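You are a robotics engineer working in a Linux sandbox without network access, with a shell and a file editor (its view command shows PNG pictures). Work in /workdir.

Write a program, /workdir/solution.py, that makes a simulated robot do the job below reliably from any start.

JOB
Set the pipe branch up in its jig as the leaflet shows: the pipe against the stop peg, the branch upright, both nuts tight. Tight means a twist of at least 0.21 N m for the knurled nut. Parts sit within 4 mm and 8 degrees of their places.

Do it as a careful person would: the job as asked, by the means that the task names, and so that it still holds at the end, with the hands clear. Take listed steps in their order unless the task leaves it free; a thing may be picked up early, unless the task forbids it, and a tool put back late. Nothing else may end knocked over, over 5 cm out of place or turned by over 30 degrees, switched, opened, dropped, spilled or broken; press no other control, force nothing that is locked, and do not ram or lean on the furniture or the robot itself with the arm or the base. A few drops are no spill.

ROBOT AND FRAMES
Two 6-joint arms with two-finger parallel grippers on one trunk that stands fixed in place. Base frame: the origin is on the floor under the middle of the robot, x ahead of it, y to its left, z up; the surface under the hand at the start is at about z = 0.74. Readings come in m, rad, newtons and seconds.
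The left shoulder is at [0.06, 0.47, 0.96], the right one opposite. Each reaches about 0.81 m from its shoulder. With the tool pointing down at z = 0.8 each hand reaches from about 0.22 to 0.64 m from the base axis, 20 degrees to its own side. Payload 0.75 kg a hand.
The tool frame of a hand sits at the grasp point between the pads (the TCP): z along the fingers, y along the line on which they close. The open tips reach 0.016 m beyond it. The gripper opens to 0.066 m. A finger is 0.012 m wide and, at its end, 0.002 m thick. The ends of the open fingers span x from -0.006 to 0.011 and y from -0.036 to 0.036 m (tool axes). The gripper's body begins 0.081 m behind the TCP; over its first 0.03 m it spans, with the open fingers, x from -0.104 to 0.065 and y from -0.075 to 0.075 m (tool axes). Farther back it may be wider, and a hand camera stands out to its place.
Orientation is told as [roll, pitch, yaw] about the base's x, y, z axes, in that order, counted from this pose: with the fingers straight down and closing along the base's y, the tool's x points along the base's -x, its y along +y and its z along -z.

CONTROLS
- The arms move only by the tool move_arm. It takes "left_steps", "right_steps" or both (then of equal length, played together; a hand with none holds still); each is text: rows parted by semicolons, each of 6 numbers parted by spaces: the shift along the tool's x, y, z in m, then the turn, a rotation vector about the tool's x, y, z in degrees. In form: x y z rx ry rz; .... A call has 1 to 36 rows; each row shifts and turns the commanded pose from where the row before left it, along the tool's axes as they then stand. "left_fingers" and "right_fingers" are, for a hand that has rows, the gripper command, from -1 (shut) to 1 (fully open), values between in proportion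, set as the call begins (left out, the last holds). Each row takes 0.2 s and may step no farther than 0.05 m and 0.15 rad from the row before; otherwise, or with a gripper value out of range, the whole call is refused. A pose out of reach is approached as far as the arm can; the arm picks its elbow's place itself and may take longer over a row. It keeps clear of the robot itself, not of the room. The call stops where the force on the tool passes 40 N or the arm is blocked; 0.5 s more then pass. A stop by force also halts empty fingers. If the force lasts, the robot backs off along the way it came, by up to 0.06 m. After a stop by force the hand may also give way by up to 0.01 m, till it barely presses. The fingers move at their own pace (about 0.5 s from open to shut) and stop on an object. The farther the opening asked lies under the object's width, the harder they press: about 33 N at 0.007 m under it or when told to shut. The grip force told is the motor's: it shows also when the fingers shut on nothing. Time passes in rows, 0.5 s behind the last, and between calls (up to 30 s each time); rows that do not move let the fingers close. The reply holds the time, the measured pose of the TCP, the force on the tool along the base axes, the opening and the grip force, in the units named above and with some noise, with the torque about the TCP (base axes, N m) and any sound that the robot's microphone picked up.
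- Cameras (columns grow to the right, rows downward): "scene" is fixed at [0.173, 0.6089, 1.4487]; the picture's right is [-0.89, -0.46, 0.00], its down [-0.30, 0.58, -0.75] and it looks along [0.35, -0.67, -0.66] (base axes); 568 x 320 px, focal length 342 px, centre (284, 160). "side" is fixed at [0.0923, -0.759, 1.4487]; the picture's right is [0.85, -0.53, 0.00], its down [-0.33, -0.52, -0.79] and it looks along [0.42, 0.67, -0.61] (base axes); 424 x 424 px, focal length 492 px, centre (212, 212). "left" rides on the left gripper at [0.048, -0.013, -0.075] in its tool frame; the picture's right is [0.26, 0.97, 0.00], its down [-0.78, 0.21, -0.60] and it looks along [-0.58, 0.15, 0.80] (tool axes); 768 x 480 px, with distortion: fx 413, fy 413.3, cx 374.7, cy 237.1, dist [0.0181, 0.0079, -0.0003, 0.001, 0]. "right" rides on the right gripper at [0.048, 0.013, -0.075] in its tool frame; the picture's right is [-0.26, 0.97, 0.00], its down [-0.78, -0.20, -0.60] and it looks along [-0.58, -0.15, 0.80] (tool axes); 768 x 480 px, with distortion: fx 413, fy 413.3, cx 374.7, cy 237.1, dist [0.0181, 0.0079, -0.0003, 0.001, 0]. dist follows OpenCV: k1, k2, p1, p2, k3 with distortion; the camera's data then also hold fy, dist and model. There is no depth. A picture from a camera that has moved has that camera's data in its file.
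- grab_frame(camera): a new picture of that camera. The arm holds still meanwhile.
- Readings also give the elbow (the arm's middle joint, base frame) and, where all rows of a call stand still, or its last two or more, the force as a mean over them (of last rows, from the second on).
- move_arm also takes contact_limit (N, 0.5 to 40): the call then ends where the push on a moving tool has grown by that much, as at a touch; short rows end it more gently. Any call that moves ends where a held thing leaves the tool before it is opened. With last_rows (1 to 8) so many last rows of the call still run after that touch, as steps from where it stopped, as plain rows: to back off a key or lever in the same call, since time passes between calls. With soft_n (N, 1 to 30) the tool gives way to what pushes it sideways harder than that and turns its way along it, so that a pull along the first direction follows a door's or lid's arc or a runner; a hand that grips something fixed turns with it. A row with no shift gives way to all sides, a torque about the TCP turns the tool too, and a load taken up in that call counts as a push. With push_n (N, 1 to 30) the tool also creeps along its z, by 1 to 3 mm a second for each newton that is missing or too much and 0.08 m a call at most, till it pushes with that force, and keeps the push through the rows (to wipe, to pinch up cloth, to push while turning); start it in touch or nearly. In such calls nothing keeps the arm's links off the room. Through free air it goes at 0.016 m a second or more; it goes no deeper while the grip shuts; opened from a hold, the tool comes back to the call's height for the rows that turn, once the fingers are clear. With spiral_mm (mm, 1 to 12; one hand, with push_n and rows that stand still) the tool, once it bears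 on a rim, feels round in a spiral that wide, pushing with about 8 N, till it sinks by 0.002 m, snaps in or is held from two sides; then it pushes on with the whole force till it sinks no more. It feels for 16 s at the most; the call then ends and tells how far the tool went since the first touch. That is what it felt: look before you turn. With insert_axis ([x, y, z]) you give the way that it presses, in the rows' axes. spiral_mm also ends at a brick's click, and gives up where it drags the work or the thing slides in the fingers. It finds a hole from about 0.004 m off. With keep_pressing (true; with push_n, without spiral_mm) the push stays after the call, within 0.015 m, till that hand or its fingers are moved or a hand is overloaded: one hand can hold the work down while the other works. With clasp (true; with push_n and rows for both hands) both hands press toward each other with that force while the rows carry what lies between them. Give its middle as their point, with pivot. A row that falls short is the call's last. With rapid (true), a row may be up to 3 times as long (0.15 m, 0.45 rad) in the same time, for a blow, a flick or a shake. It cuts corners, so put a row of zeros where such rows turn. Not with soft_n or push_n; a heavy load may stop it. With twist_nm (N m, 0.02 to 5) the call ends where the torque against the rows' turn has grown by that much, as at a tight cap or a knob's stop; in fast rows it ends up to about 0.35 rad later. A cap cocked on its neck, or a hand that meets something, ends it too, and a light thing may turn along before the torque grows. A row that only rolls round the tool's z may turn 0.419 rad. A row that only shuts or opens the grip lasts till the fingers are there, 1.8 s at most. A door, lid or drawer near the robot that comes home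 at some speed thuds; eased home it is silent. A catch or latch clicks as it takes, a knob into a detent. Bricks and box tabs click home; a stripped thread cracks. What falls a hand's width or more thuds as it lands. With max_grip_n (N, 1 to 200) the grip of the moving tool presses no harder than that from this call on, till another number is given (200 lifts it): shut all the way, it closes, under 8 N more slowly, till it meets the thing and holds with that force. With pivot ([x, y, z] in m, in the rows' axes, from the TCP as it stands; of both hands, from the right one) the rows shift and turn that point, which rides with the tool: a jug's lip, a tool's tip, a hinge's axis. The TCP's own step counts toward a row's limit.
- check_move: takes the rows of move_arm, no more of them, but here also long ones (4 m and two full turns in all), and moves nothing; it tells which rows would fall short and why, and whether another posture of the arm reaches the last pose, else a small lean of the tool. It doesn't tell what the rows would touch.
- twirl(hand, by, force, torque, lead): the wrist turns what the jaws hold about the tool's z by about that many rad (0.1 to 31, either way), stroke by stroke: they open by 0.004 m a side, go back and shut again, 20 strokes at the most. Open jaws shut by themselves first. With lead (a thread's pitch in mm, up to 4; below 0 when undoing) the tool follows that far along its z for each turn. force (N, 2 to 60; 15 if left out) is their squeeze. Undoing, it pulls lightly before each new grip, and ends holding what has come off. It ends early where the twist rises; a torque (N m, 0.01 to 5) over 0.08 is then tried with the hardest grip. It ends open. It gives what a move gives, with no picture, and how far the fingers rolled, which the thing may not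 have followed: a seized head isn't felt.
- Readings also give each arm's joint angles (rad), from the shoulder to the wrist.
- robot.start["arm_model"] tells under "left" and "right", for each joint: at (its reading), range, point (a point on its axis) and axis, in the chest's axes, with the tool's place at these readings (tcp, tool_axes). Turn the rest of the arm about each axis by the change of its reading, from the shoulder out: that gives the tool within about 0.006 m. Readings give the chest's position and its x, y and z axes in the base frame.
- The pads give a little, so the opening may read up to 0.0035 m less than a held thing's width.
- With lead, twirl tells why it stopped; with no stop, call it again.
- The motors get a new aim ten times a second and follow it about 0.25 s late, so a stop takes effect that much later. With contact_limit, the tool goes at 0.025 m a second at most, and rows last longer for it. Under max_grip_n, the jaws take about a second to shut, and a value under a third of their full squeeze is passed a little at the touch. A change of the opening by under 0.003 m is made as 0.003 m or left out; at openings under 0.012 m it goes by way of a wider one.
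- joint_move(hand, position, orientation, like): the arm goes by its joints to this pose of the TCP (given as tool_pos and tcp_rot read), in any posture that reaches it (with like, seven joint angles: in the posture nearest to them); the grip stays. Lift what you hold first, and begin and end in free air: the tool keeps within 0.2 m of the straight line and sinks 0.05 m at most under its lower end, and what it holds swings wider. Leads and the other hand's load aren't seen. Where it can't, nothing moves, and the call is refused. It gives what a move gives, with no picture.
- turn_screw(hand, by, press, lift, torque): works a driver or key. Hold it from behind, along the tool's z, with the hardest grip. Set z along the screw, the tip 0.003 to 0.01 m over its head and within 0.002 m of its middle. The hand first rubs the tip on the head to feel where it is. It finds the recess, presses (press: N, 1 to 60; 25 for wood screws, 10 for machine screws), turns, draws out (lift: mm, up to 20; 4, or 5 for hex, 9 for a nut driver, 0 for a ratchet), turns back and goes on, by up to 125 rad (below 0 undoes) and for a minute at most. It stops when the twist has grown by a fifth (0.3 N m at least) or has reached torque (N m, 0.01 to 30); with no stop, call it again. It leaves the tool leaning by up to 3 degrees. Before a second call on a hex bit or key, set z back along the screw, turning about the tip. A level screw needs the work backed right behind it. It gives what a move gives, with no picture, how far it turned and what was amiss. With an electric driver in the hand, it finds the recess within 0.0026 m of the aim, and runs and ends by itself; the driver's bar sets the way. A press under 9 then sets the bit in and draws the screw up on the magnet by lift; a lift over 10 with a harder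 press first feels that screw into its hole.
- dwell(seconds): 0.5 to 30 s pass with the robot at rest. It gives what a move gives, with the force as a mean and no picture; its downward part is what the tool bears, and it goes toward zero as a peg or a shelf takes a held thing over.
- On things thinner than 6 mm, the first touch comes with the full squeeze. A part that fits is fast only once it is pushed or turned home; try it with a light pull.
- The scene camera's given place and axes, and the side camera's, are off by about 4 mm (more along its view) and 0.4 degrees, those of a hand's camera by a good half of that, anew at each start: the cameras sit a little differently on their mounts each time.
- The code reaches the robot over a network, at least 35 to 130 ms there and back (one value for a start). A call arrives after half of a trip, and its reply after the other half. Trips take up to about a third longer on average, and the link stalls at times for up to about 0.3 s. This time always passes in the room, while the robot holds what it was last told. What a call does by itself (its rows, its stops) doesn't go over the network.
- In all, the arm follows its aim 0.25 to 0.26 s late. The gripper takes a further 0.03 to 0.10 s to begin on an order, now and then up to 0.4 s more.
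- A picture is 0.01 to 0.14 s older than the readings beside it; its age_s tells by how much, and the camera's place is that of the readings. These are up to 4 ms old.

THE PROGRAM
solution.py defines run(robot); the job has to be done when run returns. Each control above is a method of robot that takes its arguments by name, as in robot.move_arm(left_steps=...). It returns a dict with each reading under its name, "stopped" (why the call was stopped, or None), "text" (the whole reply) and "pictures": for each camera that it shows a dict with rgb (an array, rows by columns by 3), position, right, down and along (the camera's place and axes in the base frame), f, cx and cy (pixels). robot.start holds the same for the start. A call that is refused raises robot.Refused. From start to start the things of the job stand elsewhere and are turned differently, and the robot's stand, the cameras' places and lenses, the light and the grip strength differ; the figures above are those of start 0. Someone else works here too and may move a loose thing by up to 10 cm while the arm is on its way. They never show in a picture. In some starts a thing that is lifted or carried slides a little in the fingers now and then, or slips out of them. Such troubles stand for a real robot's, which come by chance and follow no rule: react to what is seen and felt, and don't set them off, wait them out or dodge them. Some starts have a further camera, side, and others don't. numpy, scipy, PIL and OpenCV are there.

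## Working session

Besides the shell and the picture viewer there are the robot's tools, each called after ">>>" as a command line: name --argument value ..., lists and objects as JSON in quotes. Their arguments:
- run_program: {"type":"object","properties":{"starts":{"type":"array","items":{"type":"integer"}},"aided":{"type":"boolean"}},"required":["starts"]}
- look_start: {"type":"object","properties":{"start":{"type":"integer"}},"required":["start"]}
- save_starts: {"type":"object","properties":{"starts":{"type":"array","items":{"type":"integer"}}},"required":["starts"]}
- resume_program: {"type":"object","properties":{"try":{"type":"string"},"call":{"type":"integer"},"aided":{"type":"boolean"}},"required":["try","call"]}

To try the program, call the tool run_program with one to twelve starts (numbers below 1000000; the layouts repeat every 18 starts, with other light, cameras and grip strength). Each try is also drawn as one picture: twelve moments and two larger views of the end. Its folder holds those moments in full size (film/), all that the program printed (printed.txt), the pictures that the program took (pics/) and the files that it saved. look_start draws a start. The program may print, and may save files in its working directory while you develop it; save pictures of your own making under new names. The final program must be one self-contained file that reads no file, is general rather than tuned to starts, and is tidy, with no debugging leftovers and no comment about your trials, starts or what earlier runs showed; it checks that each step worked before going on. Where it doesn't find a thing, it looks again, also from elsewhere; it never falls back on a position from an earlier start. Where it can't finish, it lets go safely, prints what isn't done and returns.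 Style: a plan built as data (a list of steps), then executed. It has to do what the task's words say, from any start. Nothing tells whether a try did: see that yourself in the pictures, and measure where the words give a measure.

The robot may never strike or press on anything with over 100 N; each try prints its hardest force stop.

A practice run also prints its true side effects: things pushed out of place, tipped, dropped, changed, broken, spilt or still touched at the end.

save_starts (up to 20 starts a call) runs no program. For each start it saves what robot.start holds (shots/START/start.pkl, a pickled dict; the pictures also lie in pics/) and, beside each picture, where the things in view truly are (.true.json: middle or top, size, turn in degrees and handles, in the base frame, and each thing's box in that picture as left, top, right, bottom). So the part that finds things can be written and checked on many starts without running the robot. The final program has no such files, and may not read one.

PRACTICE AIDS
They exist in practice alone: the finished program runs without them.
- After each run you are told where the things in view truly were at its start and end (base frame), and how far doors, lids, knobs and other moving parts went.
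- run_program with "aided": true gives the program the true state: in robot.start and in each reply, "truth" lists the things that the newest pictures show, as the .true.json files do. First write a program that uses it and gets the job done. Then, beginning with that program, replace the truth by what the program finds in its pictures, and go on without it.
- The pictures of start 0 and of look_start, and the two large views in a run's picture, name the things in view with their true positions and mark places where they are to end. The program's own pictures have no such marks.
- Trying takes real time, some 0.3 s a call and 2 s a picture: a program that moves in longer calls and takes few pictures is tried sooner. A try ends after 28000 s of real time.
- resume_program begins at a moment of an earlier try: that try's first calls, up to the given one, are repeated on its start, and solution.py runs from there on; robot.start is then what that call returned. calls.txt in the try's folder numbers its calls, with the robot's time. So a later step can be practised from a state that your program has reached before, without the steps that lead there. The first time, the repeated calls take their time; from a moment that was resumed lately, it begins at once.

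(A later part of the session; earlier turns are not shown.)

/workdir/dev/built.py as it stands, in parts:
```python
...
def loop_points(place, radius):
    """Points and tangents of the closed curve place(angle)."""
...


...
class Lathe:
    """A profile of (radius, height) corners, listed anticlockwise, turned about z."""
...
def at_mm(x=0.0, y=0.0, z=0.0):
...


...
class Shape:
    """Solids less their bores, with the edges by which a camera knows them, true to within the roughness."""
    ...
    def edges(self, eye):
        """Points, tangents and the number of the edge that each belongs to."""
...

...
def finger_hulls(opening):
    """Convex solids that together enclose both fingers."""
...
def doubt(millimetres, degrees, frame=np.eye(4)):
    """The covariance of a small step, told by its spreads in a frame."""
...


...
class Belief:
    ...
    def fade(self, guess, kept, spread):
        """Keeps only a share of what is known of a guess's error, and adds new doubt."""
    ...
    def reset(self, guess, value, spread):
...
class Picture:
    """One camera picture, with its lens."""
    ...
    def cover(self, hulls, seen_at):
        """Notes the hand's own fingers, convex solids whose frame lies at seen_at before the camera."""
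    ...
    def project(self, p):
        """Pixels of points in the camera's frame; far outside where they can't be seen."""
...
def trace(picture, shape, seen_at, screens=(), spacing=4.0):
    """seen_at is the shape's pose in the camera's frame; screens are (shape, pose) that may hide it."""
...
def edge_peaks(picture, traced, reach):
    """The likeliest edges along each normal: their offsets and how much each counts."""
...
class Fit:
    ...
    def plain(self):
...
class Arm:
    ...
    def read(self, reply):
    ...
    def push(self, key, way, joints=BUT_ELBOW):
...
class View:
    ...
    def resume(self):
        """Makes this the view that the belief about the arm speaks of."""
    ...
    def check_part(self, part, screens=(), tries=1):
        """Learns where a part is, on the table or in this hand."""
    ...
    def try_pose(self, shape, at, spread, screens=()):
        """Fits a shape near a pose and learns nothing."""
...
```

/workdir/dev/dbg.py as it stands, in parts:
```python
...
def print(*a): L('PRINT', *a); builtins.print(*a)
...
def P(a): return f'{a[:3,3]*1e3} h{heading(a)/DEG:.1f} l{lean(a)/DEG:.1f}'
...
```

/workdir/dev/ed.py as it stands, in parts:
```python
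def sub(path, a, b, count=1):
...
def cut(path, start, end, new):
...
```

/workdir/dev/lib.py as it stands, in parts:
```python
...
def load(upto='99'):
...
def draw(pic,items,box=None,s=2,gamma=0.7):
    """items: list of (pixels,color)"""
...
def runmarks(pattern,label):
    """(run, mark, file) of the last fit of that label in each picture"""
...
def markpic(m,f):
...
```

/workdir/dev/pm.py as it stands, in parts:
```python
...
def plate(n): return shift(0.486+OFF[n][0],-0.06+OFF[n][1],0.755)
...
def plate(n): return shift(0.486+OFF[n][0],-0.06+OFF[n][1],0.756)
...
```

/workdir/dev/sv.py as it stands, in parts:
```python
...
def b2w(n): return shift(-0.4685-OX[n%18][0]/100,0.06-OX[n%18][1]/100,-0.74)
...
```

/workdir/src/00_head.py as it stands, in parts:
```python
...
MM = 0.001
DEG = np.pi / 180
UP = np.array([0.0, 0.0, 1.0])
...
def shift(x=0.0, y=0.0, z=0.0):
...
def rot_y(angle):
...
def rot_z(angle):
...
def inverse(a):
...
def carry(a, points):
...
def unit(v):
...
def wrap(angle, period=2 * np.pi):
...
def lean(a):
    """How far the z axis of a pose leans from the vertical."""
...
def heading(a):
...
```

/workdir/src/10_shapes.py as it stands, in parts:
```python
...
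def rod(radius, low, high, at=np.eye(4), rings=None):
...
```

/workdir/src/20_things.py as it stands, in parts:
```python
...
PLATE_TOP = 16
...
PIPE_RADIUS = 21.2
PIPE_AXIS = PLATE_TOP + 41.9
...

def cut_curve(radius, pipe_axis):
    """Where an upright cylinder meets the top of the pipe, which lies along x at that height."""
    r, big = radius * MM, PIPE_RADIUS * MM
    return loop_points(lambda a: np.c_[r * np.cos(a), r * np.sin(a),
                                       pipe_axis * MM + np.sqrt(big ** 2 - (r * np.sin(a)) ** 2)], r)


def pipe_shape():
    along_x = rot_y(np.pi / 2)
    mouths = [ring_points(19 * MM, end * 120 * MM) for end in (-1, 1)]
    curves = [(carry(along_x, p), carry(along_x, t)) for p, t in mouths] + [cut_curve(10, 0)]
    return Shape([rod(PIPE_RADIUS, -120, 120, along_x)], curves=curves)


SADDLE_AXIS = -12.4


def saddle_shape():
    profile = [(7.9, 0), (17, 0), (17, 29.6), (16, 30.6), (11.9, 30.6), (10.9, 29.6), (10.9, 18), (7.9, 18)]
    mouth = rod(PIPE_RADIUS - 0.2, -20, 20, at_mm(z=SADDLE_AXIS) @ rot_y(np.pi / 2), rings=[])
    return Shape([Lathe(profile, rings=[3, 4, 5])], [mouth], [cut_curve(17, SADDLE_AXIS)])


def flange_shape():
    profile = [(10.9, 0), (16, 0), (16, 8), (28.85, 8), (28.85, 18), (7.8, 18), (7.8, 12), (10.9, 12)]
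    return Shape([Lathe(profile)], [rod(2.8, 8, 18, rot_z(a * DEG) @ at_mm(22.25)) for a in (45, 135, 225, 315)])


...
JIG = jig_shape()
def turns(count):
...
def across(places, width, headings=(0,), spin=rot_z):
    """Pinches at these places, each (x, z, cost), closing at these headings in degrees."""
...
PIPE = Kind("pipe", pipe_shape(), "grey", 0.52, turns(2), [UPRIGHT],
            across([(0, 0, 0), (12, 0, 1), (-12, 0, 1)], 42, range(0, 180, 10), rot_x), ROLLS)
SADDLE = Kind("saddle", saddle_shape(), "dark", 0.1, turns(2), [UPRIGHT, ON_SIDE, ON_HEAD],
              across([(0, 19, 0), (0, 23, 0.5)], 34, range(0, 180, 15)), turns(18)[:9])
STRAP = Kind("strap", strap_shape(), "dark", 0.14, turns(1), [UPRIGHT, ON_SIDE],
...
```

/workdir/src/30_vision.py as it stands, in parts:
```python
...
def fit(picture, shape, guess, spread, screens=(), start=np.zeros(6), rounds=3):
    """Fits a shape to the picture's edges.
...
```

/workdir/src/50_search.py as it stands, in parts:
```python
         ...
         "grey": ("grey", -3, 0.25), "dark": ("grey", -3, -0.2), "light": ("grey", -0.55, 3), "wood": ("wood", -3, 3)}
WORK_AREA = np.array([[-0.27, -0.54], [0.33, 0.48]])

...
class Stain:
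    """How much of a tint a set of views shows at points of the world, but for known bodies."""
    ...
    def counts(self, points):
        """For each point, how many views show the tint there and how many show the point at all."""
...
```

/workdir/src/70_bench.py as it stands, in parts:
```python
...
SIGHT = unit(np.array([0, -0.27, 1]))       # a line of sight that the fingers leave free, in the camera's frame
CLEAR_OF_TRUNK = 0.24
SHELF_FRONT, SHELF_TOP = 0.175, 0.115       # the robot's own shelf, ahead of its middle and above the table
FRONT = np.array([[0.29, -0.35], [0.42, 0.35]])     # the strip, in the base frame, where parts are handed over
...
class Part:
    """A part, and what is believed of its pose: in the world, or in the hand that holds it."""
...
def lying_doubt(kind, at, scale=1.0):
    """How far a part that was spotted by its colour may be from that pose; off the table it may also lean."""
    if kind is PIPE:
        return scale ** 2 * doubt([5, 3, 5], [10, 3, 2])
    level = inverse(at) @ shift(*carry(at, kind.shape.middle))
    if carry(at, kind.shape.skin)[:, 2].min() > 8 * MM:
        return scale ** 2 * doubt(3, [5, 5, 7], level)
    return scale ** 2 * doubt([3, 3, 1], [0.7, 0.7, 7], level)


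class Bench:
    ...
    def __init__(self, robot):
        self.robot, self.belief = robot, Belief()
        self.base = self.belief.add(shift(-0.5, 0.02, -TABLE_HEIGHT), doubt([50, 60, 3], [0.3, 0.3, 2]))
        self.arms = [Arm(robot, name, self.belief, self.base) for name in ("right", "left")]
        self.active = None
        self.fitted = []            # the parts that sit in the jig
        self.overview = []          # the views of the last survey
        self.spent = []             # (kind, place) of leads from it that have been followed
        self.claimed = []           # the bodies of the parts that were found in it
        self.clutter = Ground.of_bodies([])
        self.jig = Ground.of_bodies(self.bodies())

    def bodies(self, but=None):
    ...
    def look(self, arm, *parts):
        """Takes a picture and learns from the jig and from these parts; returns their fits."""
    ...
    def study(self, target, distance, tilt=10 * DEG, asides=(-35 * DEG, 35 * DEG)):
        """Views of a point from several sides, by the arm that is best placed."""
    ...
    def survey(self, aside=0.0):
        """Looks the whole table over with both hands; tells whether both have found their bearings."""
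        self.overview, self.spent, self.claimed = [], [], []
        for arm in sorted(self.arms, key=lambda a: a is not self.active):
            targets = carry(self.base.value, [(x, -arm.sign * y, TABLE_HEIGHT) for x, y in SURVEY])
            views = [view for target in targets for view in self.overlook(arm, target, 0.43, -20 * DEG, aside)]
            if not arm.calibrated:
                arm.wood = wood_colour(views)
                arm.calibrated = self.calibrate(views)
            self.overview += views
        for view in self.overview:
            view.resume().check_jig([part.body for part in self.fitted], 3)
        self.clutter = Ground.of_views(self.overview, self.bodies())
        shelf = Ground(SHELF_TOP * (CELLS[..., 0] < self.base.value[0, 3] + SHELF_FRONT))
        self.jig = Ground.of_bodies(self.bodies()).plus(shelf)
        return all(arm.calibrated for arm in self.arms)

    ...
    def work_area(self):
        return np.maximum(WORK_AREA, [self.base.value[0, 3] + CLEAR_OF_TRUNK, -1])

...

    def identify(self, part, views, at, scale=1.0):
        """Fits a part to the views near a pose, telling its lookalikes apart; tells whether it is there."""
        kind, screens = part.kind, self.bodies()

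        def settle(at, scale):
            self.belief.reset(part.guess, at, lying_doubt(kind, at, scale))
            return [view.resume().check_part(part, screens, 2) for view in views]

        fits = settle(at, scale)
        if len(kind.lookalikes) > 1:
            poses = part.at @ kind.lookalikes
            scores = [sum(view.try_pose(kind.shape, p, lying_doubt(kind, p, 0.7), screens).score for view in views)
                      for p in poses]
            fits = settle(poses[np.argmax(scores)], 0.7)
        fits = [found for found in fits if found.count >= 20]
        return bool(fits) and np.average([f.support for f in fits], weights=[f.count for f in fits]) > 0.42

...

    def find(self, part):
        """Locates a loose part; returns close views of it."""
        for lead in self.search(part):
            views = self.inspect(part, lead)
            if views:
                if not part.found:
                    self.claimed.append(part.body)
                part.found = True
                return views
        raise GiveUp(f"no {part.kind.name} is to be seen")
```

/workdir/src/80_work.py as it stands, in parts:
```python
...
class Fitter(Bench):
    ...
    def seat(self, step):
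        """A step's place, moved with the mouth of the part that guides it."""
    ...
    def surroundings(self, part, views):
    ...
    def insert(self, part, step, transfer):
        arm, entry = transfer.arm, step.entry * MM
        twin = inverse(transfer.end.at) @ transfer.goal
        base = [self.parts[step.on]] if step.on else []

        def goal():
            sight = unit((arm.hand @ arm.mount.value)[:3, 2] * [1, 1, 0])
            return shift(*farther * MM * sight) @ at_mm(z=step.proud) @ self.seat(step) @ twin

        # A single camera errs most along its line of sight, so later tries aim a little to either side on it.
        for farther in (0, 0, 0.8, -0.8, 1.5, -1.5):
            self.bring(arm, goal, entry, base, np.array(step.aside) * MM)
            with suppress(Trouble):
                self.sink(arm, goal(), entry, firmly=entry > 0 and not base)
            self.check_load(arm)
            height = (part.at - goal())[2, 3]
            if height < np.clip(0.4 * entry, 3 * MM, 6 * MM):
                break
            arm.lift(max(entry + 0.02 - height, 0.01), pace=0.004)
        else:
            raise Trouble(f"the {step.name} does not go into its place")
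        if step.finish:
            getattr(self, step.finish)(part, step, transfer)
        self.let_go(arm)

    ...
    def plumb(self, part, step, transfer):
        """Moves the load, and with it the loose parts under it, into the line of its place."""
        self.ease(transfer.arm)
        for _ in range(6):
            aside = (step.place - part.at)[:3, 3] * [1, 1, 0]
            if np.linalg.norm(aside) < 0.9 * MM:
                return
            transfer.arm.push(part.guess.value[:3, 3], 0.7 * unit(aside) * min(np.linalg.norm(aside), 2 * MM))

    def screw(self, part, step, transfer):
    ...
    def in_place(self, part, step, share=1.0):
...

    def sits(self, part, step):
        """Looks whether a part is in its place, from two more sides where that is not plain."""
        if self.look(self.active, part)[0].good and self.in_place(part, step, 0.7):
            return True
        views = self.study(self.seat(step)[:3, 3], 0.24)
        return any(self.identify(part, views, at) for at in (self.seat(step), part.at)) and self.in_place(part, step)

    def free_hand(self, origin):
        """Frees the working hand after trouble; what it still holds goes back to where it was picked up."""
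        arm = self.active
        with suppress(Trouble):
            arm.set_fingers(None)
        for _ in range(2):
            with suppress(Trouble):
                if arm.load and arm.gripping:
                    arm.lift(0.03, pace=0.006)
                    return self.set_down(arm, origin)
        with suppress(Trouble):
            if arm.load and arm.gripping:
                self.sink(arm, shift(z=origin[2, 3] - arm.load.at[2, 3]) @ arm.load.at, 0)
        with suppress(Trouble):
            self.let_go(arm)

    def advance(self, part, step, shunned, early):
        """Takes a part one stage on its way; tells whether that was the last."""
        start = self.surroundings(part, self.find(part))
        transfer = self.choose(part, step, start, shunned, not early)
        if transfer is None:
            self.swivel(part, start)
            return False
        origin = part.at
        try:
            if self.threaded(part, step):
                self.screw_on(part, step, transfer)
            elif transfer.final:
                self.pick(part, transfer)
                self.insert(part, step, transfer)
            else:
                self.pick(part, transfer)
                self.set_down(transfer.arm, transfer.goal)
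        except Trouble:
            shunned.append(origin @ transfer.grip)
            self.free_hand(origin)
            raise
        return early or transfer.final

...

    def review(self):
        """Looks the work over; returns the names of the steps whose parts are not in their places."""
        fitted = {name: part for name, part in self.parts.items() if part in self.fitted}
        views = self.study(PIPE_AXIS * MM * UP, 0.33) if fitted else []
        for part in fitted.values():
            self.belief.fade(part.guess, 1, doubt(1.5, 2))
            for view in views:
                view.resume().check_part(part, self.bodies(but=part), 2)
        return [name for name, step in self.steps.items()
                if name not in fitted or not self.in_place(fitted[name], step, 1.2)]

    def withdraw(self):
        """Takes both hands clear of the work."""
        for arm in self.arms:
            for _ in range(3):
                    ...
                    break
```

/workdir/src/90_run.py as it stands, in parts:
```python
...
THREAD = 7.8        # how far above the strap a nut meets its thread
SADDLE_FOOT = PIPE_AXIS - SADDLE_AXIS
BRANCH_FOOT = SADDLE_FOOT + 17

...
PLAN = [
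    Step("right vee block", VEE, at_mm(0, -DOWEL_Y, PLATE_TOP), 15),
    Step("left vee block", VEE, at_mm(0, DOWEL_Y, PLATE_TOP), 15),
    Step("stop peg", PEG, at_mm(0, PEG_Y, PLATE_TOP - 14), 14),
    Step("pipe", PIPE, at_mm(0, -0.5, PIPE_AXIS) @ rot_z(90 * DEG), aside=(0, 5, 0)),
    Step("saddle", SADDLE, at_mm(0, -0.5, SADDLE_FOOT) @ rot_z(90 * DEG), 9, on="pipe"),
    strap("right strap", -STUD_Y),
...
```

```bash
cd /workdir; cat > dev/t22.py <<'E'
from sv import *
def cases(name='saddle'):
    for d in sorted(glob.glob('/workdir/runs/033_*')):
        n=int(d.split('start')[1])
        for nm,k,at,data,cam,opening,mount,truth,base in pickle.load(open(d+'/views.pkl','rb')):
            if nm!=name: continue
            t=[t for t in truth or [] if t['name']==('branch saddle' if nm=='saddle' else 'knurled nut')]
            if not t: continue
            t=min(t,key=lambda t:np.linalg.norm(carry(b2w(n),t['centre'])-at[:3,3]))
            if np.linalg.norm((carry(b2w(n),t['centre'])-at[:3,3])[:2])>.01: continue
            p=Picture(data);p.cover(finger_hulls(opening),inverse(mount))
            yield n,k,p,cam,shift(*at[:2,3])@rot_z(t['yaw']*DEG)
if __name__=='__main__':
    ims=[]
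    for n,k,p,cam,true in cases():
        sp=doubt([1.5,1.5,1],[.3,.3,15]);f=fit(p,SADDLE.shape,inverse(cam)@true,sp)
        cov=np.linalg.inv(f.info+np.linalg.inv(sp));eye=carry(inverse(true),cam[:3,3])
        print(n,k,'%+5.1f sd %.1f az %3.0f el %2.0f sup %.2f'%(f.step[5]/DEG,np.sqrt(cov[5,5])/DEG,np.arctan2(eye[1],eye[0])/DEG%180,np.arccos(unit(eye)[2])/DEG,f.support),end=' | ' )
        if k and len(ims)<12 and n in(0,1,3):
            c=p.project(carry(f.at,SADDLE.shape.middle));f=fit(p,SADDLE.shape,inverse(cam)@true,doubt([1.5,1.5,1],[.3,.3,.3]))
            ims.append(cv2.resize(draw(p,[(trace(p,SADDLE.shape,f.at).pixels,(255,0,0))],(*(c-60),*(c+60)),3,.5),(360,360)))
    cv2.imwrite('/workdir/v/a.png',np.vstack([np.hstack(ims[i:i+4]) for i in (0,4,8)])[...,::-1])
E
cd dev; python t22.py | fold -w 200
```

```text
0 0  +0.0 sd 3.9 az 173 el 31 sup 0.55 | 0 0  -4.4 sd 4.4 az  63 el 32 sup 0.51 | 0 1 +21.1 sd 2.3 az 160 el 45 sup 0.64 | 0 1  -3.5 sd 2.1 az  31 el 46 sup 0.56 | 0 1  -1.7 sd 2.1 az  71 el 46 sup 0.
61 | 0 2  +0.2 sd 1.4 az 180 el 57 sup 0.61 | 0 2  -2.6 sd 1.6 az  59 el 61 sup 0.55 | 1 0  +1.5 sd 4.8 az 147 el 28 sup 0.54 | 1 0  -1.6 sd 4.9 az  38 el 28 sup 0.53 | 1 1  +2.9 sd 2.1 az 134 el 45 s
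up 0.69 | 1 1  +0.4 sd 1.8 az   4 el 45 sup 0.60 | 1 1  -2.7 sd 2.3 az  54 el 42 sup 0.66 | 1 2  +4.3 sd 1.7 az 143 el 57 sup 0.66 | 1 2  -2.4 sd 1.6 az  33 el 57 sup 0.65 | 10 0  -2.9 sd 5.7 az  43 e
l 24 sup 0.47 | 10 0  +1.8 sd 5.0 az 111 el 28 sup 0.56 | 10 1  -2.5 sd 2.8 az  29 el 34 sup 0.58 | 10 1  -1.8 sd 3.0 az  79 el 34 sup 0.60 | 10 1  +3.5 sd 3.0 az 120 el 34 sup 0.62 | 10 2  -2.4 sd 2.
4 az  39 el 37 sup 0.60 | 10 2  +1.7 sd 3.2 az 110 el 30 sup 0.60 | 13 0  -2.1 sd 4.9 az  32 el 28 sup 0.49 | 13 0  +1.8 sd 5.0 az 103 el 27 sup 0.50 | 13 1  -3.1 sd 2.9 az  40 el 34 sup 0.53 | 13 1  
-1.7 sd 2.4 az  70 el 42 sup 0.56 | 13 1  +1.9 sd 2.1 az 109 el 46 sup 0.61 | 13 2  -2.6 sd 2.0 az  59 el 45 sup 0.58 | 13 2  +1.2 sd 1.5 az  99 el 57 sup 0.65 | 16 0  +3.6 sd 4.4 az 129 el 31 sup 0.5
9 | 16 0  -1.5 sd 3.6 az  18 el 34 sup 0.60 | 16 1  +3.2 sd 2.0 az 146 el 45 sup 0.63 | 3 0  -0.3 sd 3.4 az   8 el 35 sup 0.47 | 3 0  -1.3 sd 4.0 az  78 el 34 sup 0.54 | 3 1  +0.9 sd 1.7 az 176 el 50 
sup 0.49 | 3 1  -4.3 sd 2.2 az  47 el 46 sup 0.53 | 3 1  -3.3 sd 2.2 az  57 el 46 sup 0.55 | 3 2  -0.5 sd 1.4 az   5 el 57 sup 0.52 | 3 2  -2.3 sd 1.9 az  68 el 46 sup 0.58 | 6 0  +1.4 sd 4.4 az 108 e
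l 31 sup 0.55 | 6 0  +0.6 sd 3.4 az 178 el 34 sup 0.58 | 6 1  +1.7 sd 2.1 az 106 el 45 sup 0.62 | 6 1  +2.9 sd 2.0 az 146 el 46 sup 0.60 | 6 1  +0.8 sd 1.9 az 176 el 46 sup 0.61 | 6 2  +2.6 sd 1.8 az 
116 el 49 sup 0.61 | 6 2  +2.9 sd 1.7 az 155 el 53 sup 0.55 | 7 0  +3.3 sd 4.4 az 138 el 31 sup 0.53 | 7 0  -2.1 sd 4.2 az  29 el 31 sup 0.52 | 7 1  +2.9 sd 2.1 az 127 el 46 sup 0.61 | 7 1  +0.3 sd 1.
7 az 177 el 45 sup 0.53 | 7 1  -4.0 sd 2.3 az  37 el 42 sup 0.62 | 7 2  +3.5 sd 1.6 az 136 el 57 sup 0.58 | 7 2  -4.6 sd 1.7 az  26 el 53 sup 0.59 | 
```

View /workdir/v/a.png

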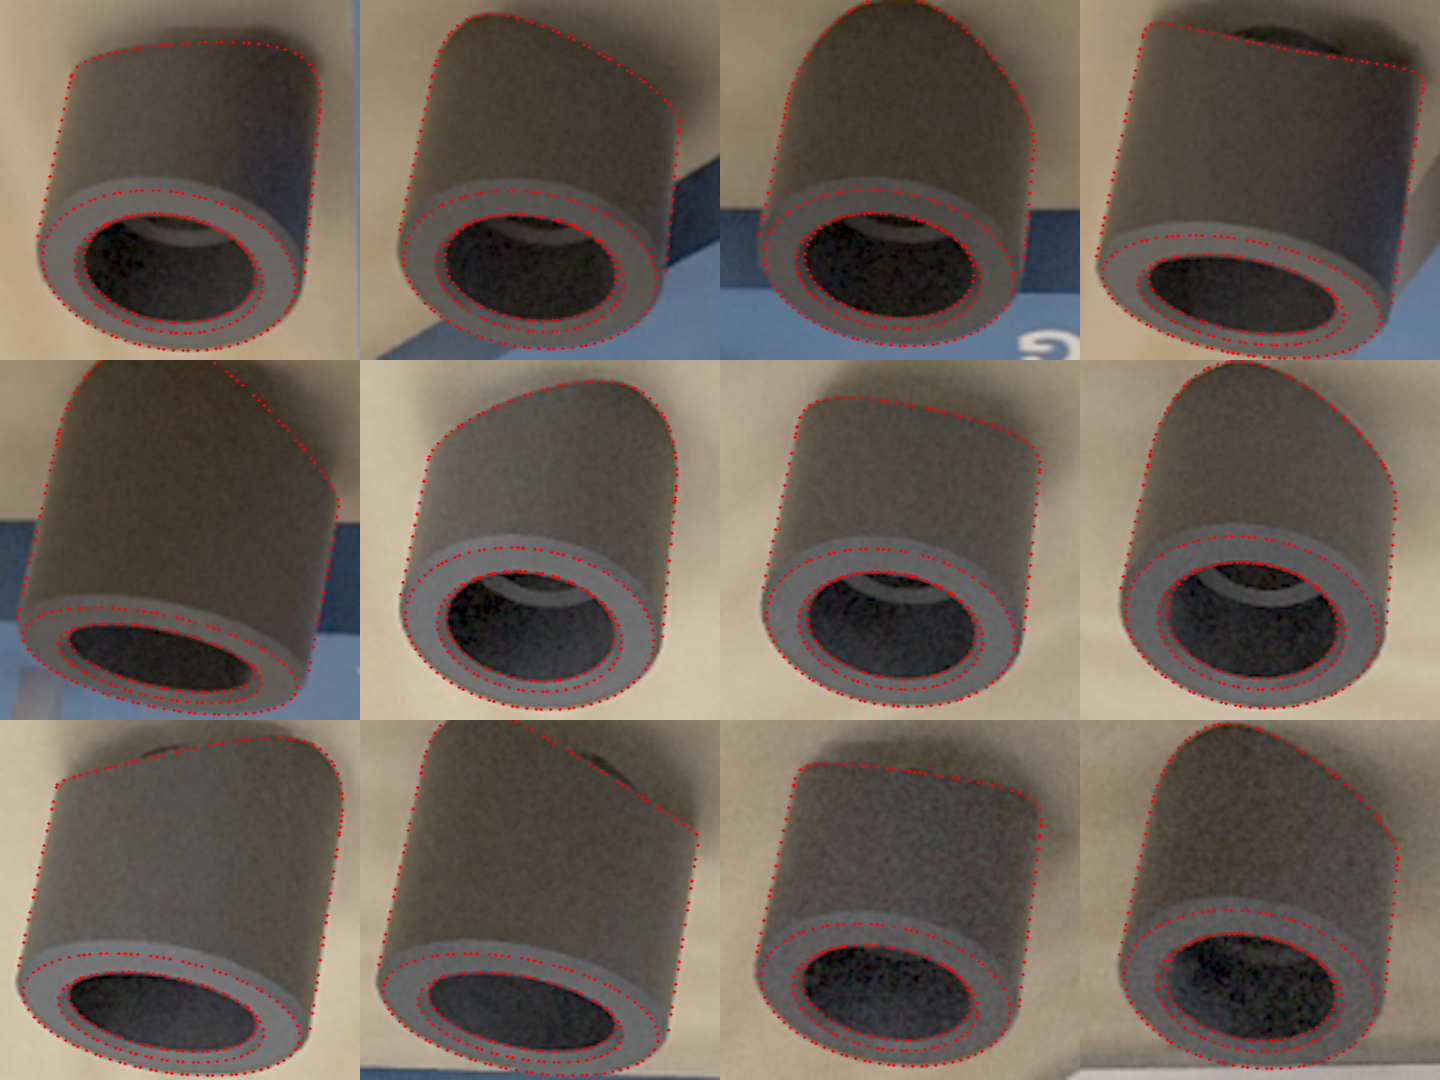

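```bash
cd /workdir; cat dev/t9.py | head -40; cat dev/refit.py | head -60
```

```text
from shapefit import *
import re
def nut(p,a): return Shape([Lathe([(p['b'],0),(p['c'],0),(p['c'],p['h']),(p['r'],p['h']),(p['r'],p['H']-p['k']),(p['t'],p['H']),(p['b'],p['H'])],rings=[0,1,2,3,5,6])],roughness=.3)
def peg(p,a): return Shape([Lathe([(0,0),(p['e'],0),(p['s'],p['k']),(p['s'],p['h']),(p['r'],p['h']),(p['r'],p['H']-p['k2']),(p['e2'],p['H']),(0,p['H'])],rings=[1,2,4,6])])
def strap(p,a): return Shape([brick(-p['L'],p['L2'],-p['w'],p['w'],p['z'],p['h'])],[rod(p['r1'],p['z'],p['h'],at_mm(p['x1'])),rod(p['r2'],p['z'],p['h'],at_mm(p['x2']))])
def flange(p,a):
    profile=[(p['b'],0),(p['c'],0),(p['c'],p['h']),(p['R'],p['h']),(p['R'],p['H']),(p['i'],p['H']),(p['i'],12),(p['b'],12)]
    return Shape([Lathe(profile)],[rod(p['r'],p['h'],p['H'],rot_z(a*DEG)@at_mm(p['x'])) for a in(45,135,225,315)])
K={'nut':(nut,dict(b=4.15,c=7.6,h=6.1,r=14.8,k=.8,t=13.9,H=16),'b h r t H',-1.41),
 'stop peg':(peg,dict(e=4.2,s=5.8,k=1.6,h=14,r=8,k2=.9,e2=7.1,H=62),'s h r e2 H',.55),
 'strap':(strap,dict(w=11,h=9.8,z=0,r1=4.55,x1=2.5,r2=3.5,x2=34.5,L=45.5,L2=45.5),'w h z r1 x1 r2 x2 L L2',.8),
 'flange':(flange,dict(b=10.9,c=16,h=8,R=29,H=18,i=7.8,r=2.75,x=22.4),'h R H i r x',.53)}
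for name in sys.argv[2:]:
    b,par,free,bias=K[name]
    ms=[]
    for d in sorted(glob.glob('/workdir/runs/'+sys.argv[1]+'*')):
        ns={int(l.split()[0]) for l in open(d+'/log.txt') if 'load True' in l}
        ms+=[x for x in runmarks(d.split('/')[-1],name) if x[1][0] in ns and x[1][3]>.4 and x[1][4]>100 and np.linalg.norm(x[1][6][:3,3])<.16]
    ms=ms[::1+len(ms)//30]
    sh=b(par,None)
    obs=[dict(pic=markpic(m,f),group=i,guess=shift(*-bias*MM*unit(carry(m[6],sh.middle)))@m[6]) for i,(r,m,f) in enumerate(ms)]
    print(name,len(obs),'old',np.percentile([m[3] for r,m,f in ms],[0,10,50,90]))
    shapefit(b,par,free.split(),obs,cov(.02,.3),iters=8)
from kfit import *
J=jig(JIG);old=pickle.load(open('/workdir/dev/jigfits.pkl','rb'));i=0;obs=[]
for n in(0,2,3):
    for k,o in enumerate(loadlog(f'006_start{n}')):
        d=old[i];i+=1
        g=d['at'].copy()
        if 'scaled' not in d: g[:3,3]*=0.968
        o.update(guess=g,group=f'{n}_{k}',d=d)
        if not(n in(2,3) and k==15): obs.append(o)
JIG['sx2']=0
par,steps=shapefit(jig,JIG,[k for k in JIG if k not in('sy','sx2')],obs,cov(3,1),iters=8)
print({k:round(float(v),2) for k,v in par.items()})
J=jig(par)
for o in obs:
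    f=fit(o['pic'],[(J,np.eye(4))],o['at'],cov(2,0.5));o['d'].update(at=f.at,info=f.info,sup=f.support,scaled=1)
pickle.dump(old,open('/workdir/dev/jigfits.pkl','wb'))
```

```bash
cd /workdir; cat > dev/t23.py <<'E'
"""refit of the saddle, yaw held at its true value"""
from t22 import *
from scipy.optimize import least_squares
C=[c for c in cases() if c[1]>0 and not(c[0]==16)]
def build(p):
    R,H,ri,zl,rl,big,ax,k=p
    profile=[(rl,0),(R,0),(R,H),(R-1,H+1),(ri+1,H+k+1),(ri,H+k),(ri,zl),(rl,zl)]
    r=R*MM
    curve=loop_points(lambda a:np.c_[r*np.cos(a),r*np.sin(a),ax*MM+np.sqrt((big*MM)**2-(r*np.sin(a))**2)],r)
    return Shape([Lathe(profile,rings=[2,5,6,7])],[rod(big-.2,-20,20,at_mm(z=ax)@rot_y(np.pi/2),rings=[])],[curve])
p=np.array([17,29.6,10.9,18,7.9,21.2,-12.4,0.])
sp=doubt([1.5,1.5,.3],[.2,.2,.3])
for it in range(5):
    sh=build(p);H=np.zeros((8,8));g=np.zeros(8);sup=[]
    alts=[build(p+.05*np.eye(8)[j]) for j in range(8)]
    for n,k,pic,cam,true in C:
        f=fit(pic,sh,inverse(cam)@true,sp);t=trace(pic,sh,f.at);off,w=edge_peaks(pic,t,4);sup.append(f.support)
        near=w*np.exp(-.5*(off/1.0)**2);tot=near.sum(1);aim=(near*off).sum(1)/(tot+1e-9);W=tot/(tot+.12)
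        eye=inverse(f.at)[:3,3];J=[]
        for a in alts:
            q,tg,e=a.edges(eye);d=np.linalg.norm(q[None]-t.points[:,None],axis=2)+(e[None]!=t.edge[:,None]);i=d.argmin(1)
            J.append(((pic.project(carry(f.at,q[i]))-t.pixels)*t.normals).sum(1)/.05)
        J=np.array(J).T;S=t.slope;A=(S.T*W)@S*.3+np.linalg.inv(sp);B=(S.T*W)@J*.3
        H+=.3*(J.T*W)@J-B.T@np.linalg.solve(A,B);g+=.3*(J.T*W)@aim-B.T@np.linalg.solve(A,.3*(S.T*W)@aim-np.linalg.solve(sp,f.step))
    p=p+1.3*np.linalg.solve(H+np.eye(8)*.5,g);print(p,np.mean(sup).round(3),np.sqrt(np.diag(np.linalg.inv(H))))
sh=build(p);E={0:[],1:[],2:[]}
for n,k,pic,cam,true in cases():
    f=fit(pic,sh,inverse(cam)@true,doubt([1.5,1.5,1],[.3,.3,15]));E[k].append((f.step[5]/DEG,f.support))
for k in E: print(k,np.array(E[k])[:,0].round(1),np.array(E[k])[:,1].mean())
E
cd dev; OMP_NUM_THREADS=1 python t23.py
```

```text
[ 16.89  28.23  10.81  16.61   7.97  21.71 -14.79   0.1 ] 0.582 [0.03 0.16 0.03 0.2  0.1  0.16 0.3  0.04]
[ 16.92  28.57  10.84  16.17   8.11  21.79 -14.51   0.07] 0.619 [0.03 0.16 0.03 0.2  0.1  0.18 0.32 0.04]
[ 16.92  28.43  10.86  15.45   7.94  21.79 -14.65   0.09] 0.657 [0.03 0.16 0.03 0.19 0.09 0.18 0.32 0.04]
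[ 16.92  28.45  10.86  15.52   7.91  21.78 -14.63   0.08] 0.686 [0.03 0.16 0.03 0.2  0.08 0.18 0.32 0.04]
[ 16.92  28.44  10.86  15.51   7.92  21.79 -14.63   0.09] 0.686 [0.03 0.16 0.03 0.2  0.09 0.18 0.32 0.04]
0 [-0.2 -2.2 -0.2  0.5  0.5  0.7  1.8  0.7 -0.4  0.   0.   0.2 -0.8  0.1 -0.2  1.5] 0.6667758515445226
1 [18.  -1.1 -0.8  0.9  0.6 -0.5  0.  -0.9  1.7  0.7 -0.5  0.6  1.1  0.5 -1.7 -1.4  0.4  0.5 -0.5  0.4  0.6 -1.4] 0.6956678764682244
2 [ 0.1 -1.6  2.1 -0.   0.1 -0.1 -0.5  0.7 -0.8 -0.8  0.7  0.6  1.4 -0.9] 0.6956399836389765
```

```bash
cd /workdir; cat > dev/t24.py <<'E'
from sv import *
def build(rings,c=.7):
    R,H,ri,zl,rl,big,ax=16.92,29.3,10.86,16.3,7.9,21.8,-13.75
    profile=[(rl,0),(R,0),(R,H),(R-c,H+c),(ri+c,H+c),(ri,H),(ri,zl),(rl,zl)]
    r=R*MM
    curve=loop_points(lambda a:np.c_[r*np.cos(a),r*np.sin(a),ax*MM+np.sqrt((big*MM)**2-(r*np.sin(a))**2)],r)
    return Shape([Lathe(profile,rings=rings)],[rod(big-.2,-20,20,at_mm(z=ax)@rot_y(np.pi/2),rings=[])],[curve])
S=[SADDLE.shape,build([2,5,6,7]),build([2,5,7]),build([2,3,4,5,6,7])]
from collections import defaultdict
G=defaultdict(list)
for r,m,f in runmarks('029','saddle'):
    if m[3]<.3: continue
    at=m[7]@m[6];d=np.linalg.norm(m[6][:3,3]);held=m[8]<.036 and m[8]>.03
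    key=('held' if held else 'jig' if at[2,3]>.05 else 'table')+(' near' if d<.2 and not held else '')+(' low' if held and at[2,3]>.06 else '')
    if len(G[key])>=30: continue
    p=markpic(m,f);scr=[(PIPE.shape,inverse(m[7])@PLAN[3].place)] if key[:3]=='jig' else []
    o=[]
    for s in S:
        x=fit(p,s,m[6],doubt([1,1,1],[1,1,3]),scr);o+=[x.support,x.score]
    G[key].append(o)
for k in G: print(k,len(G[k]),'mean',np.mean(G[k],0),'min',np.min(G[k],0)[::2])
E
cd dev; OMP_NUM_THREADS=1 python t24.py
```

```text
table 24 mean [ 0.53 36.12  0.66 47.32  0.67 42.92  0.57 57.1 ] min [0.47 0.6  0.62 0.5 ]
table near 24 mean [ 0.61 47.87  0.67 51.97  0.71 49.52  0.56 61.25] min [0.48 0.55 0.58 0.48]
held 14 mean [ 0.67 52.97  0.63 45.72  0.66 44.61  0.53 55.02] min [0.51 0.54 0.57 0.45]
held low 30 mean [ 0.62 44.67  0.56 37.04  0.58 35.55  0.46 43.07] min [0.52 0.46 0.47 0.39]
jig near 30 mean [ 0.38 15.34  0.45 20.52  0.47 18.4   0.36 21.7 ] min [0.17 0.2  0.2  0.17]
jig 30 mean [ 0.4  19.96  0.44 21.1   0.46 21.07  0.39 25.49] min [0.23 0.19 0.18 0.18]
```

```bash
cd /workdir; cat > /tmp/e3.py <<'E'
import sys; sys.path.insert(0,'/workdir/dev')
from ed import sub,cut
T='src/20_things.py'
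cut(T,"def cut_curve(","def pipe_shape",'''def cut_curve(radius, pipe_radius, pipe_axis):
    """Where an upright cylinder meets the top of a pipe that lies along x at that height."""
    r, big = radius * MM, pipe_radius * MM
    return loop_points(lambda a: np.c_[r * np.cos(a), r * np.sin(a),
                                       pipe_axis * MM + np.sqrt(big ** 2 - (r * np.sin(a)) ** 2)], r)


''')
sub(T,"cut_curve(10, 0)","cut_curve(10, PIPE_RADIUS, 0)")
cut(T,"SADDLE_AXIS = -12.4","def flange_shape",'''def saddle_shape():
    profile = [(7.9, 0), (16.9, 0), (16.9, 29.3), (16.2, 30), (11.55, 30), (10.85, 29.3), (10.85, 16.3), (7.9, 16.3)]
    mouth = rod(21.6, -20, 20, at_mm(z=-13.75) @ rot_y(np.pi / 2), rings=[])
    return Shape([Lathe(profile, rings=[2, 5, 7])], [mouth], [cut_curve(16.9, 21.8, -13.75)])


''')
sub('src/90_run.py',"SADDLE_FOOT = PIPE_AXIS - SADDLE_AXIS\nBRANCH_FOOT = SADDLE_FOOT + 17","SADDLE_FOOT = PIPE_AXIS + PIPE_RADIUS - 8.1\nBRANCH_FOOT = SADDLE_FOOT + 16.3")
sub('src/90_run.py','@ rot_z(90 * DEG), 9, on="pipe")','@ rot_z(90 * DEG), 8.2, on="pipe")')
sub(T,"across([(0, 19, 0), (0, 23, 0.5)], 34, range(0, 180, 15)), turns(18)[:9])","across([(0, 18.5, 0), (0, 22.5, 0.5)], 34, range(0, 180, 15)), turns(12)[:6])")
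B='src/70_bench.py'
sub(B,'''    level = inverse(at) @ shift(*carry(at, kind.shape.middle))
    if carry(at, kind.shape.skin)[:, 2].min() > 8 * MM:
        return scale ** 2 * doubt(3, [5, 5, 7], level)
    return scale ** 2 * doubt([3, 3, 1], [0.7, 0.7, 7], level)
''','''    level, spin = inverse(at) @ shift(*carry(at, kind.shape.middle)), 20 if kind is SADDLE else 7
    if carry(at, kind.shape.skin)[:, 2].min() > 8 * MM:
        return scale ** 2 * doubt(3, [5, 5, spin], level)
    return scale ** 2 * doubt([3, 3, 1], [0.7, 0.7, spin], level)


def rests_at(kind, place):
    """The ways in which a part can lie at a place, on the table or on the jig's plate."""
    on_plate = ((place > JIG.box[0]) & (place < JIG.box[1]))[:2].all()
    return at_mm(z=PLATE_TOP * on_plate) @ kind.rests


def untried(kind, leads, tried, count=3):
    """The first few leads that lie apart from the places tried, to which theirs are added."""
    for lead in leads:
        place = carry(lead, kind.shape.middle)[:2]
        if count and all(np.linalg.norm(place - other) > 0.025 for other in tried):
            count -= 1
            tried.append(place)
            yield lead
''')
sub(B,"        self.spent = []             # (kind, place) of leads from it that have been followed","        self.tried = {}             # for each kind, the places of the leads from it that have been followed")
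sub(B,"self.overview, self.spent, self.claimed = [], [], []","self.overview, self.tried, self.claimed = [], {}, []")
sub(B,"CLEAR_OF_TRUNK = 0.24\n","")
sub(B,"self.base.value[0, 3] + CLEAR_OF_TRUNK, -1]","self.base.value[0, 3] + SHELF_FRONT, -1]")
sub('src/50_search.py',"WORK_AREA = np.array([[-0.27, -0.54]","WORK_AREA = np.array([[-0.29, -0.54]")
cut(B,"    def identify(self","    def find(self",'''    def shown(self, part, views):
        """Learns from the views where a part is; tells whether they show it."""
        fits = [view.resume().check_part(part, self.bodies(but=part), 2) for view in views]
        fits = [found for found in fits if found.count >= 20]
        return bool(fits) and np.average([f.support for f in fits], weights=[f.count for f in fits]) > part.kind.sharpness

    def identify(self, part, views, lead):
        """Fits a part to the views near a lead, lying in any way; tells by how much that way beats the others."""
        kind, middle = part.kind, carry(lead, part.kind.shape.middle)

        def scores(poses, scale):
            return np.array([sum(view.resume().try_pose(kind.shape, at, lying_doubt(kind, at, scale), self.bodies()).score
                                 for view in views) for at in poses])

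        area = middle[:2] + np.array([[-0.03], [0.03]])
        poses = [lead] + [at for rest in rests_at(kind, middle) for at in self.leads(kind, views, area, [rest])[:2]]
        rough = scores(poses, 1)
        best = poses[rough.argmax()]
        self.belief.reset(part.guess, best, lying_doubt(kind, best))
        found = self.shown(part, views)
        if len(kind.lookalikes) > 1:
            lookalikes = part.at @ kind.lookalikes
            best = lookalikes[scores(lookalikes, 0.7).argmax()]
            self.belief.reset(part.guess, best, lying_doubt(kind, best, 0.7))
            found = self.shown(part, views)
        ring = carry(part.at, kind.shape.halo)[None] * [1, 1, 0]
        table, seen = Stain(views, "wood", [*self.bodies(), part.body]).counts(ring)
        if not found or (table.sum() < 0.72 * seen.sum() and seen.mean() > 0.3):
            return None
        return rough.max() - max((s for s, at in zip(rough, poses) if abs(lean(at) - lean(best)) > 0.5), default=-np.inf)

    def inspect(self, part, lead):
        """Looks closely at a lead, and from lower down if it is in doubt; returns the views if they show the part."""
        views = self.study(carry(lead, part.kind.shape.middle), 0.26)
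        margin = self.identify(part, views, lead) if views else None
        if margin is not None and margin < 20 and part.kind is not PIPE:
            lower = self.study(carry(part.at, part.kind.shape.middle), 0.17, 35 * DEG)
            margin = self.identify(part, views + lower, part.at)
        return None if margin is None else views

    def surveyed(self, kind, rests):
        """The best leads from the last survey that have not been followed yet."""
        leads = self.leads(kind, self.overview, self.work_area, rests, self.claimed)
        return untried(kind, leads, self.tried.setdefault(kind.name, []))

    def search(self, part):
        """Leads from ever wider searches."""
        kind = part.kind
        if not part.found:
            yield from self.surveyed(kind, kind.rests[:1])
        else:
            middle = carry(part.at, kind.shape.middle) * [1, 1, 0]
            yield part.at
            views = self.study(middle, 0.38, -10 * DEG, np.array([-45, 0, 45]) * DEG)
            for area, rests in ((middle[:2] + np.array([[-0.16], [0.16]]), kind.rests),
                                (JIG.box[:, :2], rests_at(kind, JIG.middle))):
                yield from untried(kind, self.leads(kind, views, area, rests), [])
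        for aside in (0, 35 * DEG):
            self.survey(aside)
            yield from self.surveyed(kind, kind.rests)
            yield from self.surveyed(kind, rests_at(kind, JIG.middle))

''')
sub(B," > part.kind.sharpness"," > least")
sub(B,"def shown(self, part, views):","def shown(self, part, views, least=0.42):")
W='src/80_work.py'
cut(W,"    def sits(self","    def free_hand",'''    def sits(self, part, step):
        """Looks whether a part is in its place, from two more sides where that is not plain."""
        if self.look(self.active, part)[0].good and self.in_place(part, step, 0.7):
            return True
        self.belief.fade(part.guess, 1, doubt(1.5, 2))
        return self.shown(part, self.study(self.seat(step)[:3, 3], 0.2), 0.33) and self.in_place(part, step)

''')
sub(W,'''        start = self.surroundings(part, self.find(part))
''','''        views = self.find(part)
        if self.in_place(part, step) and step.finish != "screw":
            return True
        start = self.surroundings(part, views)
''')
cut(W,"    def review(self","    def withdraw",'''    def review(self):
        """Looks the work over; returns the names of the steps whose parts are not seen in their places."""
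        views = self.study(PIPE_AXIS * MM * UP, 0.33) if self.fitted else []
        missing = []
        for name, step in self.steps.items():
            part = self.parts[name]
            self.belief.fade(part.guess, 1, doubt(1.5, 2))
            if part not in self.fitted or not (self.shown(part, views, 0.33) and self.in_place(part, step)
                                               or self.sits(part, step)):
                missing.append(name)
        return missing

''')
sub(W,'''            transfer.arm.push(part.guess.value[:3, 3], 0.7 * unit(aside) * min(np.linalg.norm(aside), 2 * MM))
''','''            with suppress(Trouble):
                transfer.arm.push(part.guess.value[:3, 3], 0.7 * unit(aside) * min(np.linalg.norm(aside), 2 * MM))
''')
E
python /tmp/e3.py; python dev/mk.py dev/dbg.py; cat > dev/t25.py <<'E'
"""identify on the logged inspections"""
exec(open('/workdir/dev/t20.py').read().split("if __name__")[0])
from collections import defaultdict
part=int(sys.argv[1]);G=defaultdict(list);t0=time.time()
for i,d,f,kind,views,lead,ok,at,truth in cases(lambda i,kind,ok,lead:(not ok or kind in('saddle','pipe') or i%4==0 or i in(329,330)) and (i*2//len(C))==part):
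    p=Part(kind,f.belief);m=f.identify(p,views,lead);e=np.linalg.norm(carry(p.at,kind.shape.middle)*1e3-truth[1])
    near=np.linalg.norm((carry(lead,kind.shape.middle)*1e3-truth[1])[:2])<30 and truth[0].split()[-1][:3] in kind.name
    if (m is None)==near or m is not None and (e>3 or m<20): print(i,d,kind.name,m,'err %.1f'%e,P(p.at),truth)
    if m is not None:
        G[kind.name].append(e)
        if kind is SADDLE: G['yaw' if truth[1][2]<30 else 'yawjig'].append(wrap(heading(p.at)-truth[2]*DEG,np.pi)/DEG)
        if kind is PIPE: G['piperoll'].append((lean(inverse(p.at)@at))/DEG)
for k in G: print(k,len(G[k]),np.array(G[k]) if 'yaw' in k or 'roll' in k else np.max(G[k]))
print(time.time()-t0)
E
export OMP_NUM_THREADS=1; time (python dev/t25.py 0 > /tmp/a.txt & python dev/t25.py 1 > /tmp/b.txt; wait); cat /tmp/a.txt /tmp/b.txt | sed -E 's/ +/ /g' | cut -c1-200
```

```text
2336 lines
12 /028_start0 strap 106.04086627200229 err 0.8 [ 54.5 -247.5 -0.3] h62.5 l0.5 ('clamp strap', array([ 54., -248., 5.]), -28.0, 0.0)
21 028_start12 stop peg None err 8.6 [ -6. -122.6 16. ] h0.0 l0.0 ('stop peg', array([ -8., -118., 40.]), 87.0, 30.0)
22 028_start12 stop peg None err 8.7 [ -5.1 -122.4 16. ] h0.0 l0.0 ('stop peg', array([ -8., -118., 40.]), 87.0, 30.0)
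23 028_start12 stop peg None err 7.9 [ -6.6 -121.4 16. ] h0.0 l0.0 ('stop peg', array([ -8., -118., 40.]), 87.0, 30.0)
34 028_start15 pipe None err 25.3 [-124.2 -317.3 14. ] h76.7 l79.4 ('drilled pipe', array([-123., -293., 21.]), 77.0, 0.0)
35 028_start15 pipe 0.0 err 19.3 [-0.9 8.9 60.5] h89.8 l133.0 ('drilled pipe', array([ 0., 28., 58.]), 90.0, 45.0)
36 028_start15 pipe 0.0 err 15.0 [-0.9 8.1 61. ] h90.7 l83.7 ('drilled pipe', array([ 0., 23., 59.]), 90.0, 13.0)
53 /028_start2 pipe 0.0 err 14.5 [ -34. -300.6 32.3] h-90.6 l82.9 ('drilled pipe', array([ -35., -315., 34.]), -90.0, 0.0)
128 029_start19 vee block 302.97708152669617 err 1.2 [ 86.5 -198.8 -0.8] h-177.2 l0.3 ('vee block', array([ 87., -198., 17.]), -87.0, 0.0)
vee block 6 1.859794276457103
stop peg 7 2.4713543720956133
pipe 13 19.278861148333856
piperoll 13 [ 0.2 84.8 2.9 144. 0.3 83.2 0.3 0.1 0. 0.1 0.1 0.2 0.2]
saddle 23 2.214248524620893
yaw 23 [-0.3 -0.5 4.3 -1.1 -1.9 0.2 -0.3 -0.9 -0.7 -0.8 -1. -0.3 -1.3 1.8 2.4 -2.5 0.3 1. -0.3 0.2 2.9 -0.6 -0.4]
strap 8 1.311991812333648
branch pipe 1 0.3620279887946573
nut 12 0.984221667183641
flange 2 1.2643840028424136
158.90748381614685
220 029_start24 nut 4.864291979682015 err 1.2 [-233.8 31.3 16.7] h72.8 l179.6 ('knurled nut', array([-233., 32., 8.]), 129.0, 180.0)
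224 029_start24 nut 6.397020542056389 err 0.9 [-233.7 31.5 16.3] h106.5 l179.9 ('knurled nut', array([-233., 32., 8.]), 129.0, 180.0)
228 029_start24 nut 5.081183703366463 err 0.9 [-233.8 31.7 16.3] h121.1 l179.9 ('knurled nut', array([-233., 32., 8.]), 129.0, 180.0)
273 029_start30 pipe 0.0 err 1.2 [ 57.3 -306. 22. ] h-3.6 l68.2 ('drilled pipe', array([ 58., -306., 23.]), 176.0, 68.0)
275 029_start30 pipe 0.0 err 2.1 [ 0.6 4.3 60. ] h-88.2 l133.0 ('drilled pipe', array([ 0., 4., 58.]), 90.0, 24.0)
branch pipe 3 1.55156328548064
vee block 7 1.6741496056494205
pipe 17 2.7054152813597465
piperoll 17 [ 0.1 0.1 0.1 0.2 0.1 0.2 0.5 0.1 157.1 0.1 0. 0.1 0.2 0.1 0.1 0.1 0.1]
saddle 12 1.8192645185920704
yaw 9 [-0.7 -0.4 -0.3 -0.3 -3.2 -1.8 -1.7 0.4 -1.7]
strap 21 2.2175075116987712
flange 3 1.6218812081136416
stop peg 10 2.3801350470435856
nut 5 1.2173297944052057
yawjig 3 [ 6.6 -20.2 -11.6]
167.46841144561768
real	2m48.946s
user	5m16.760s
sys	0m1.811s
```

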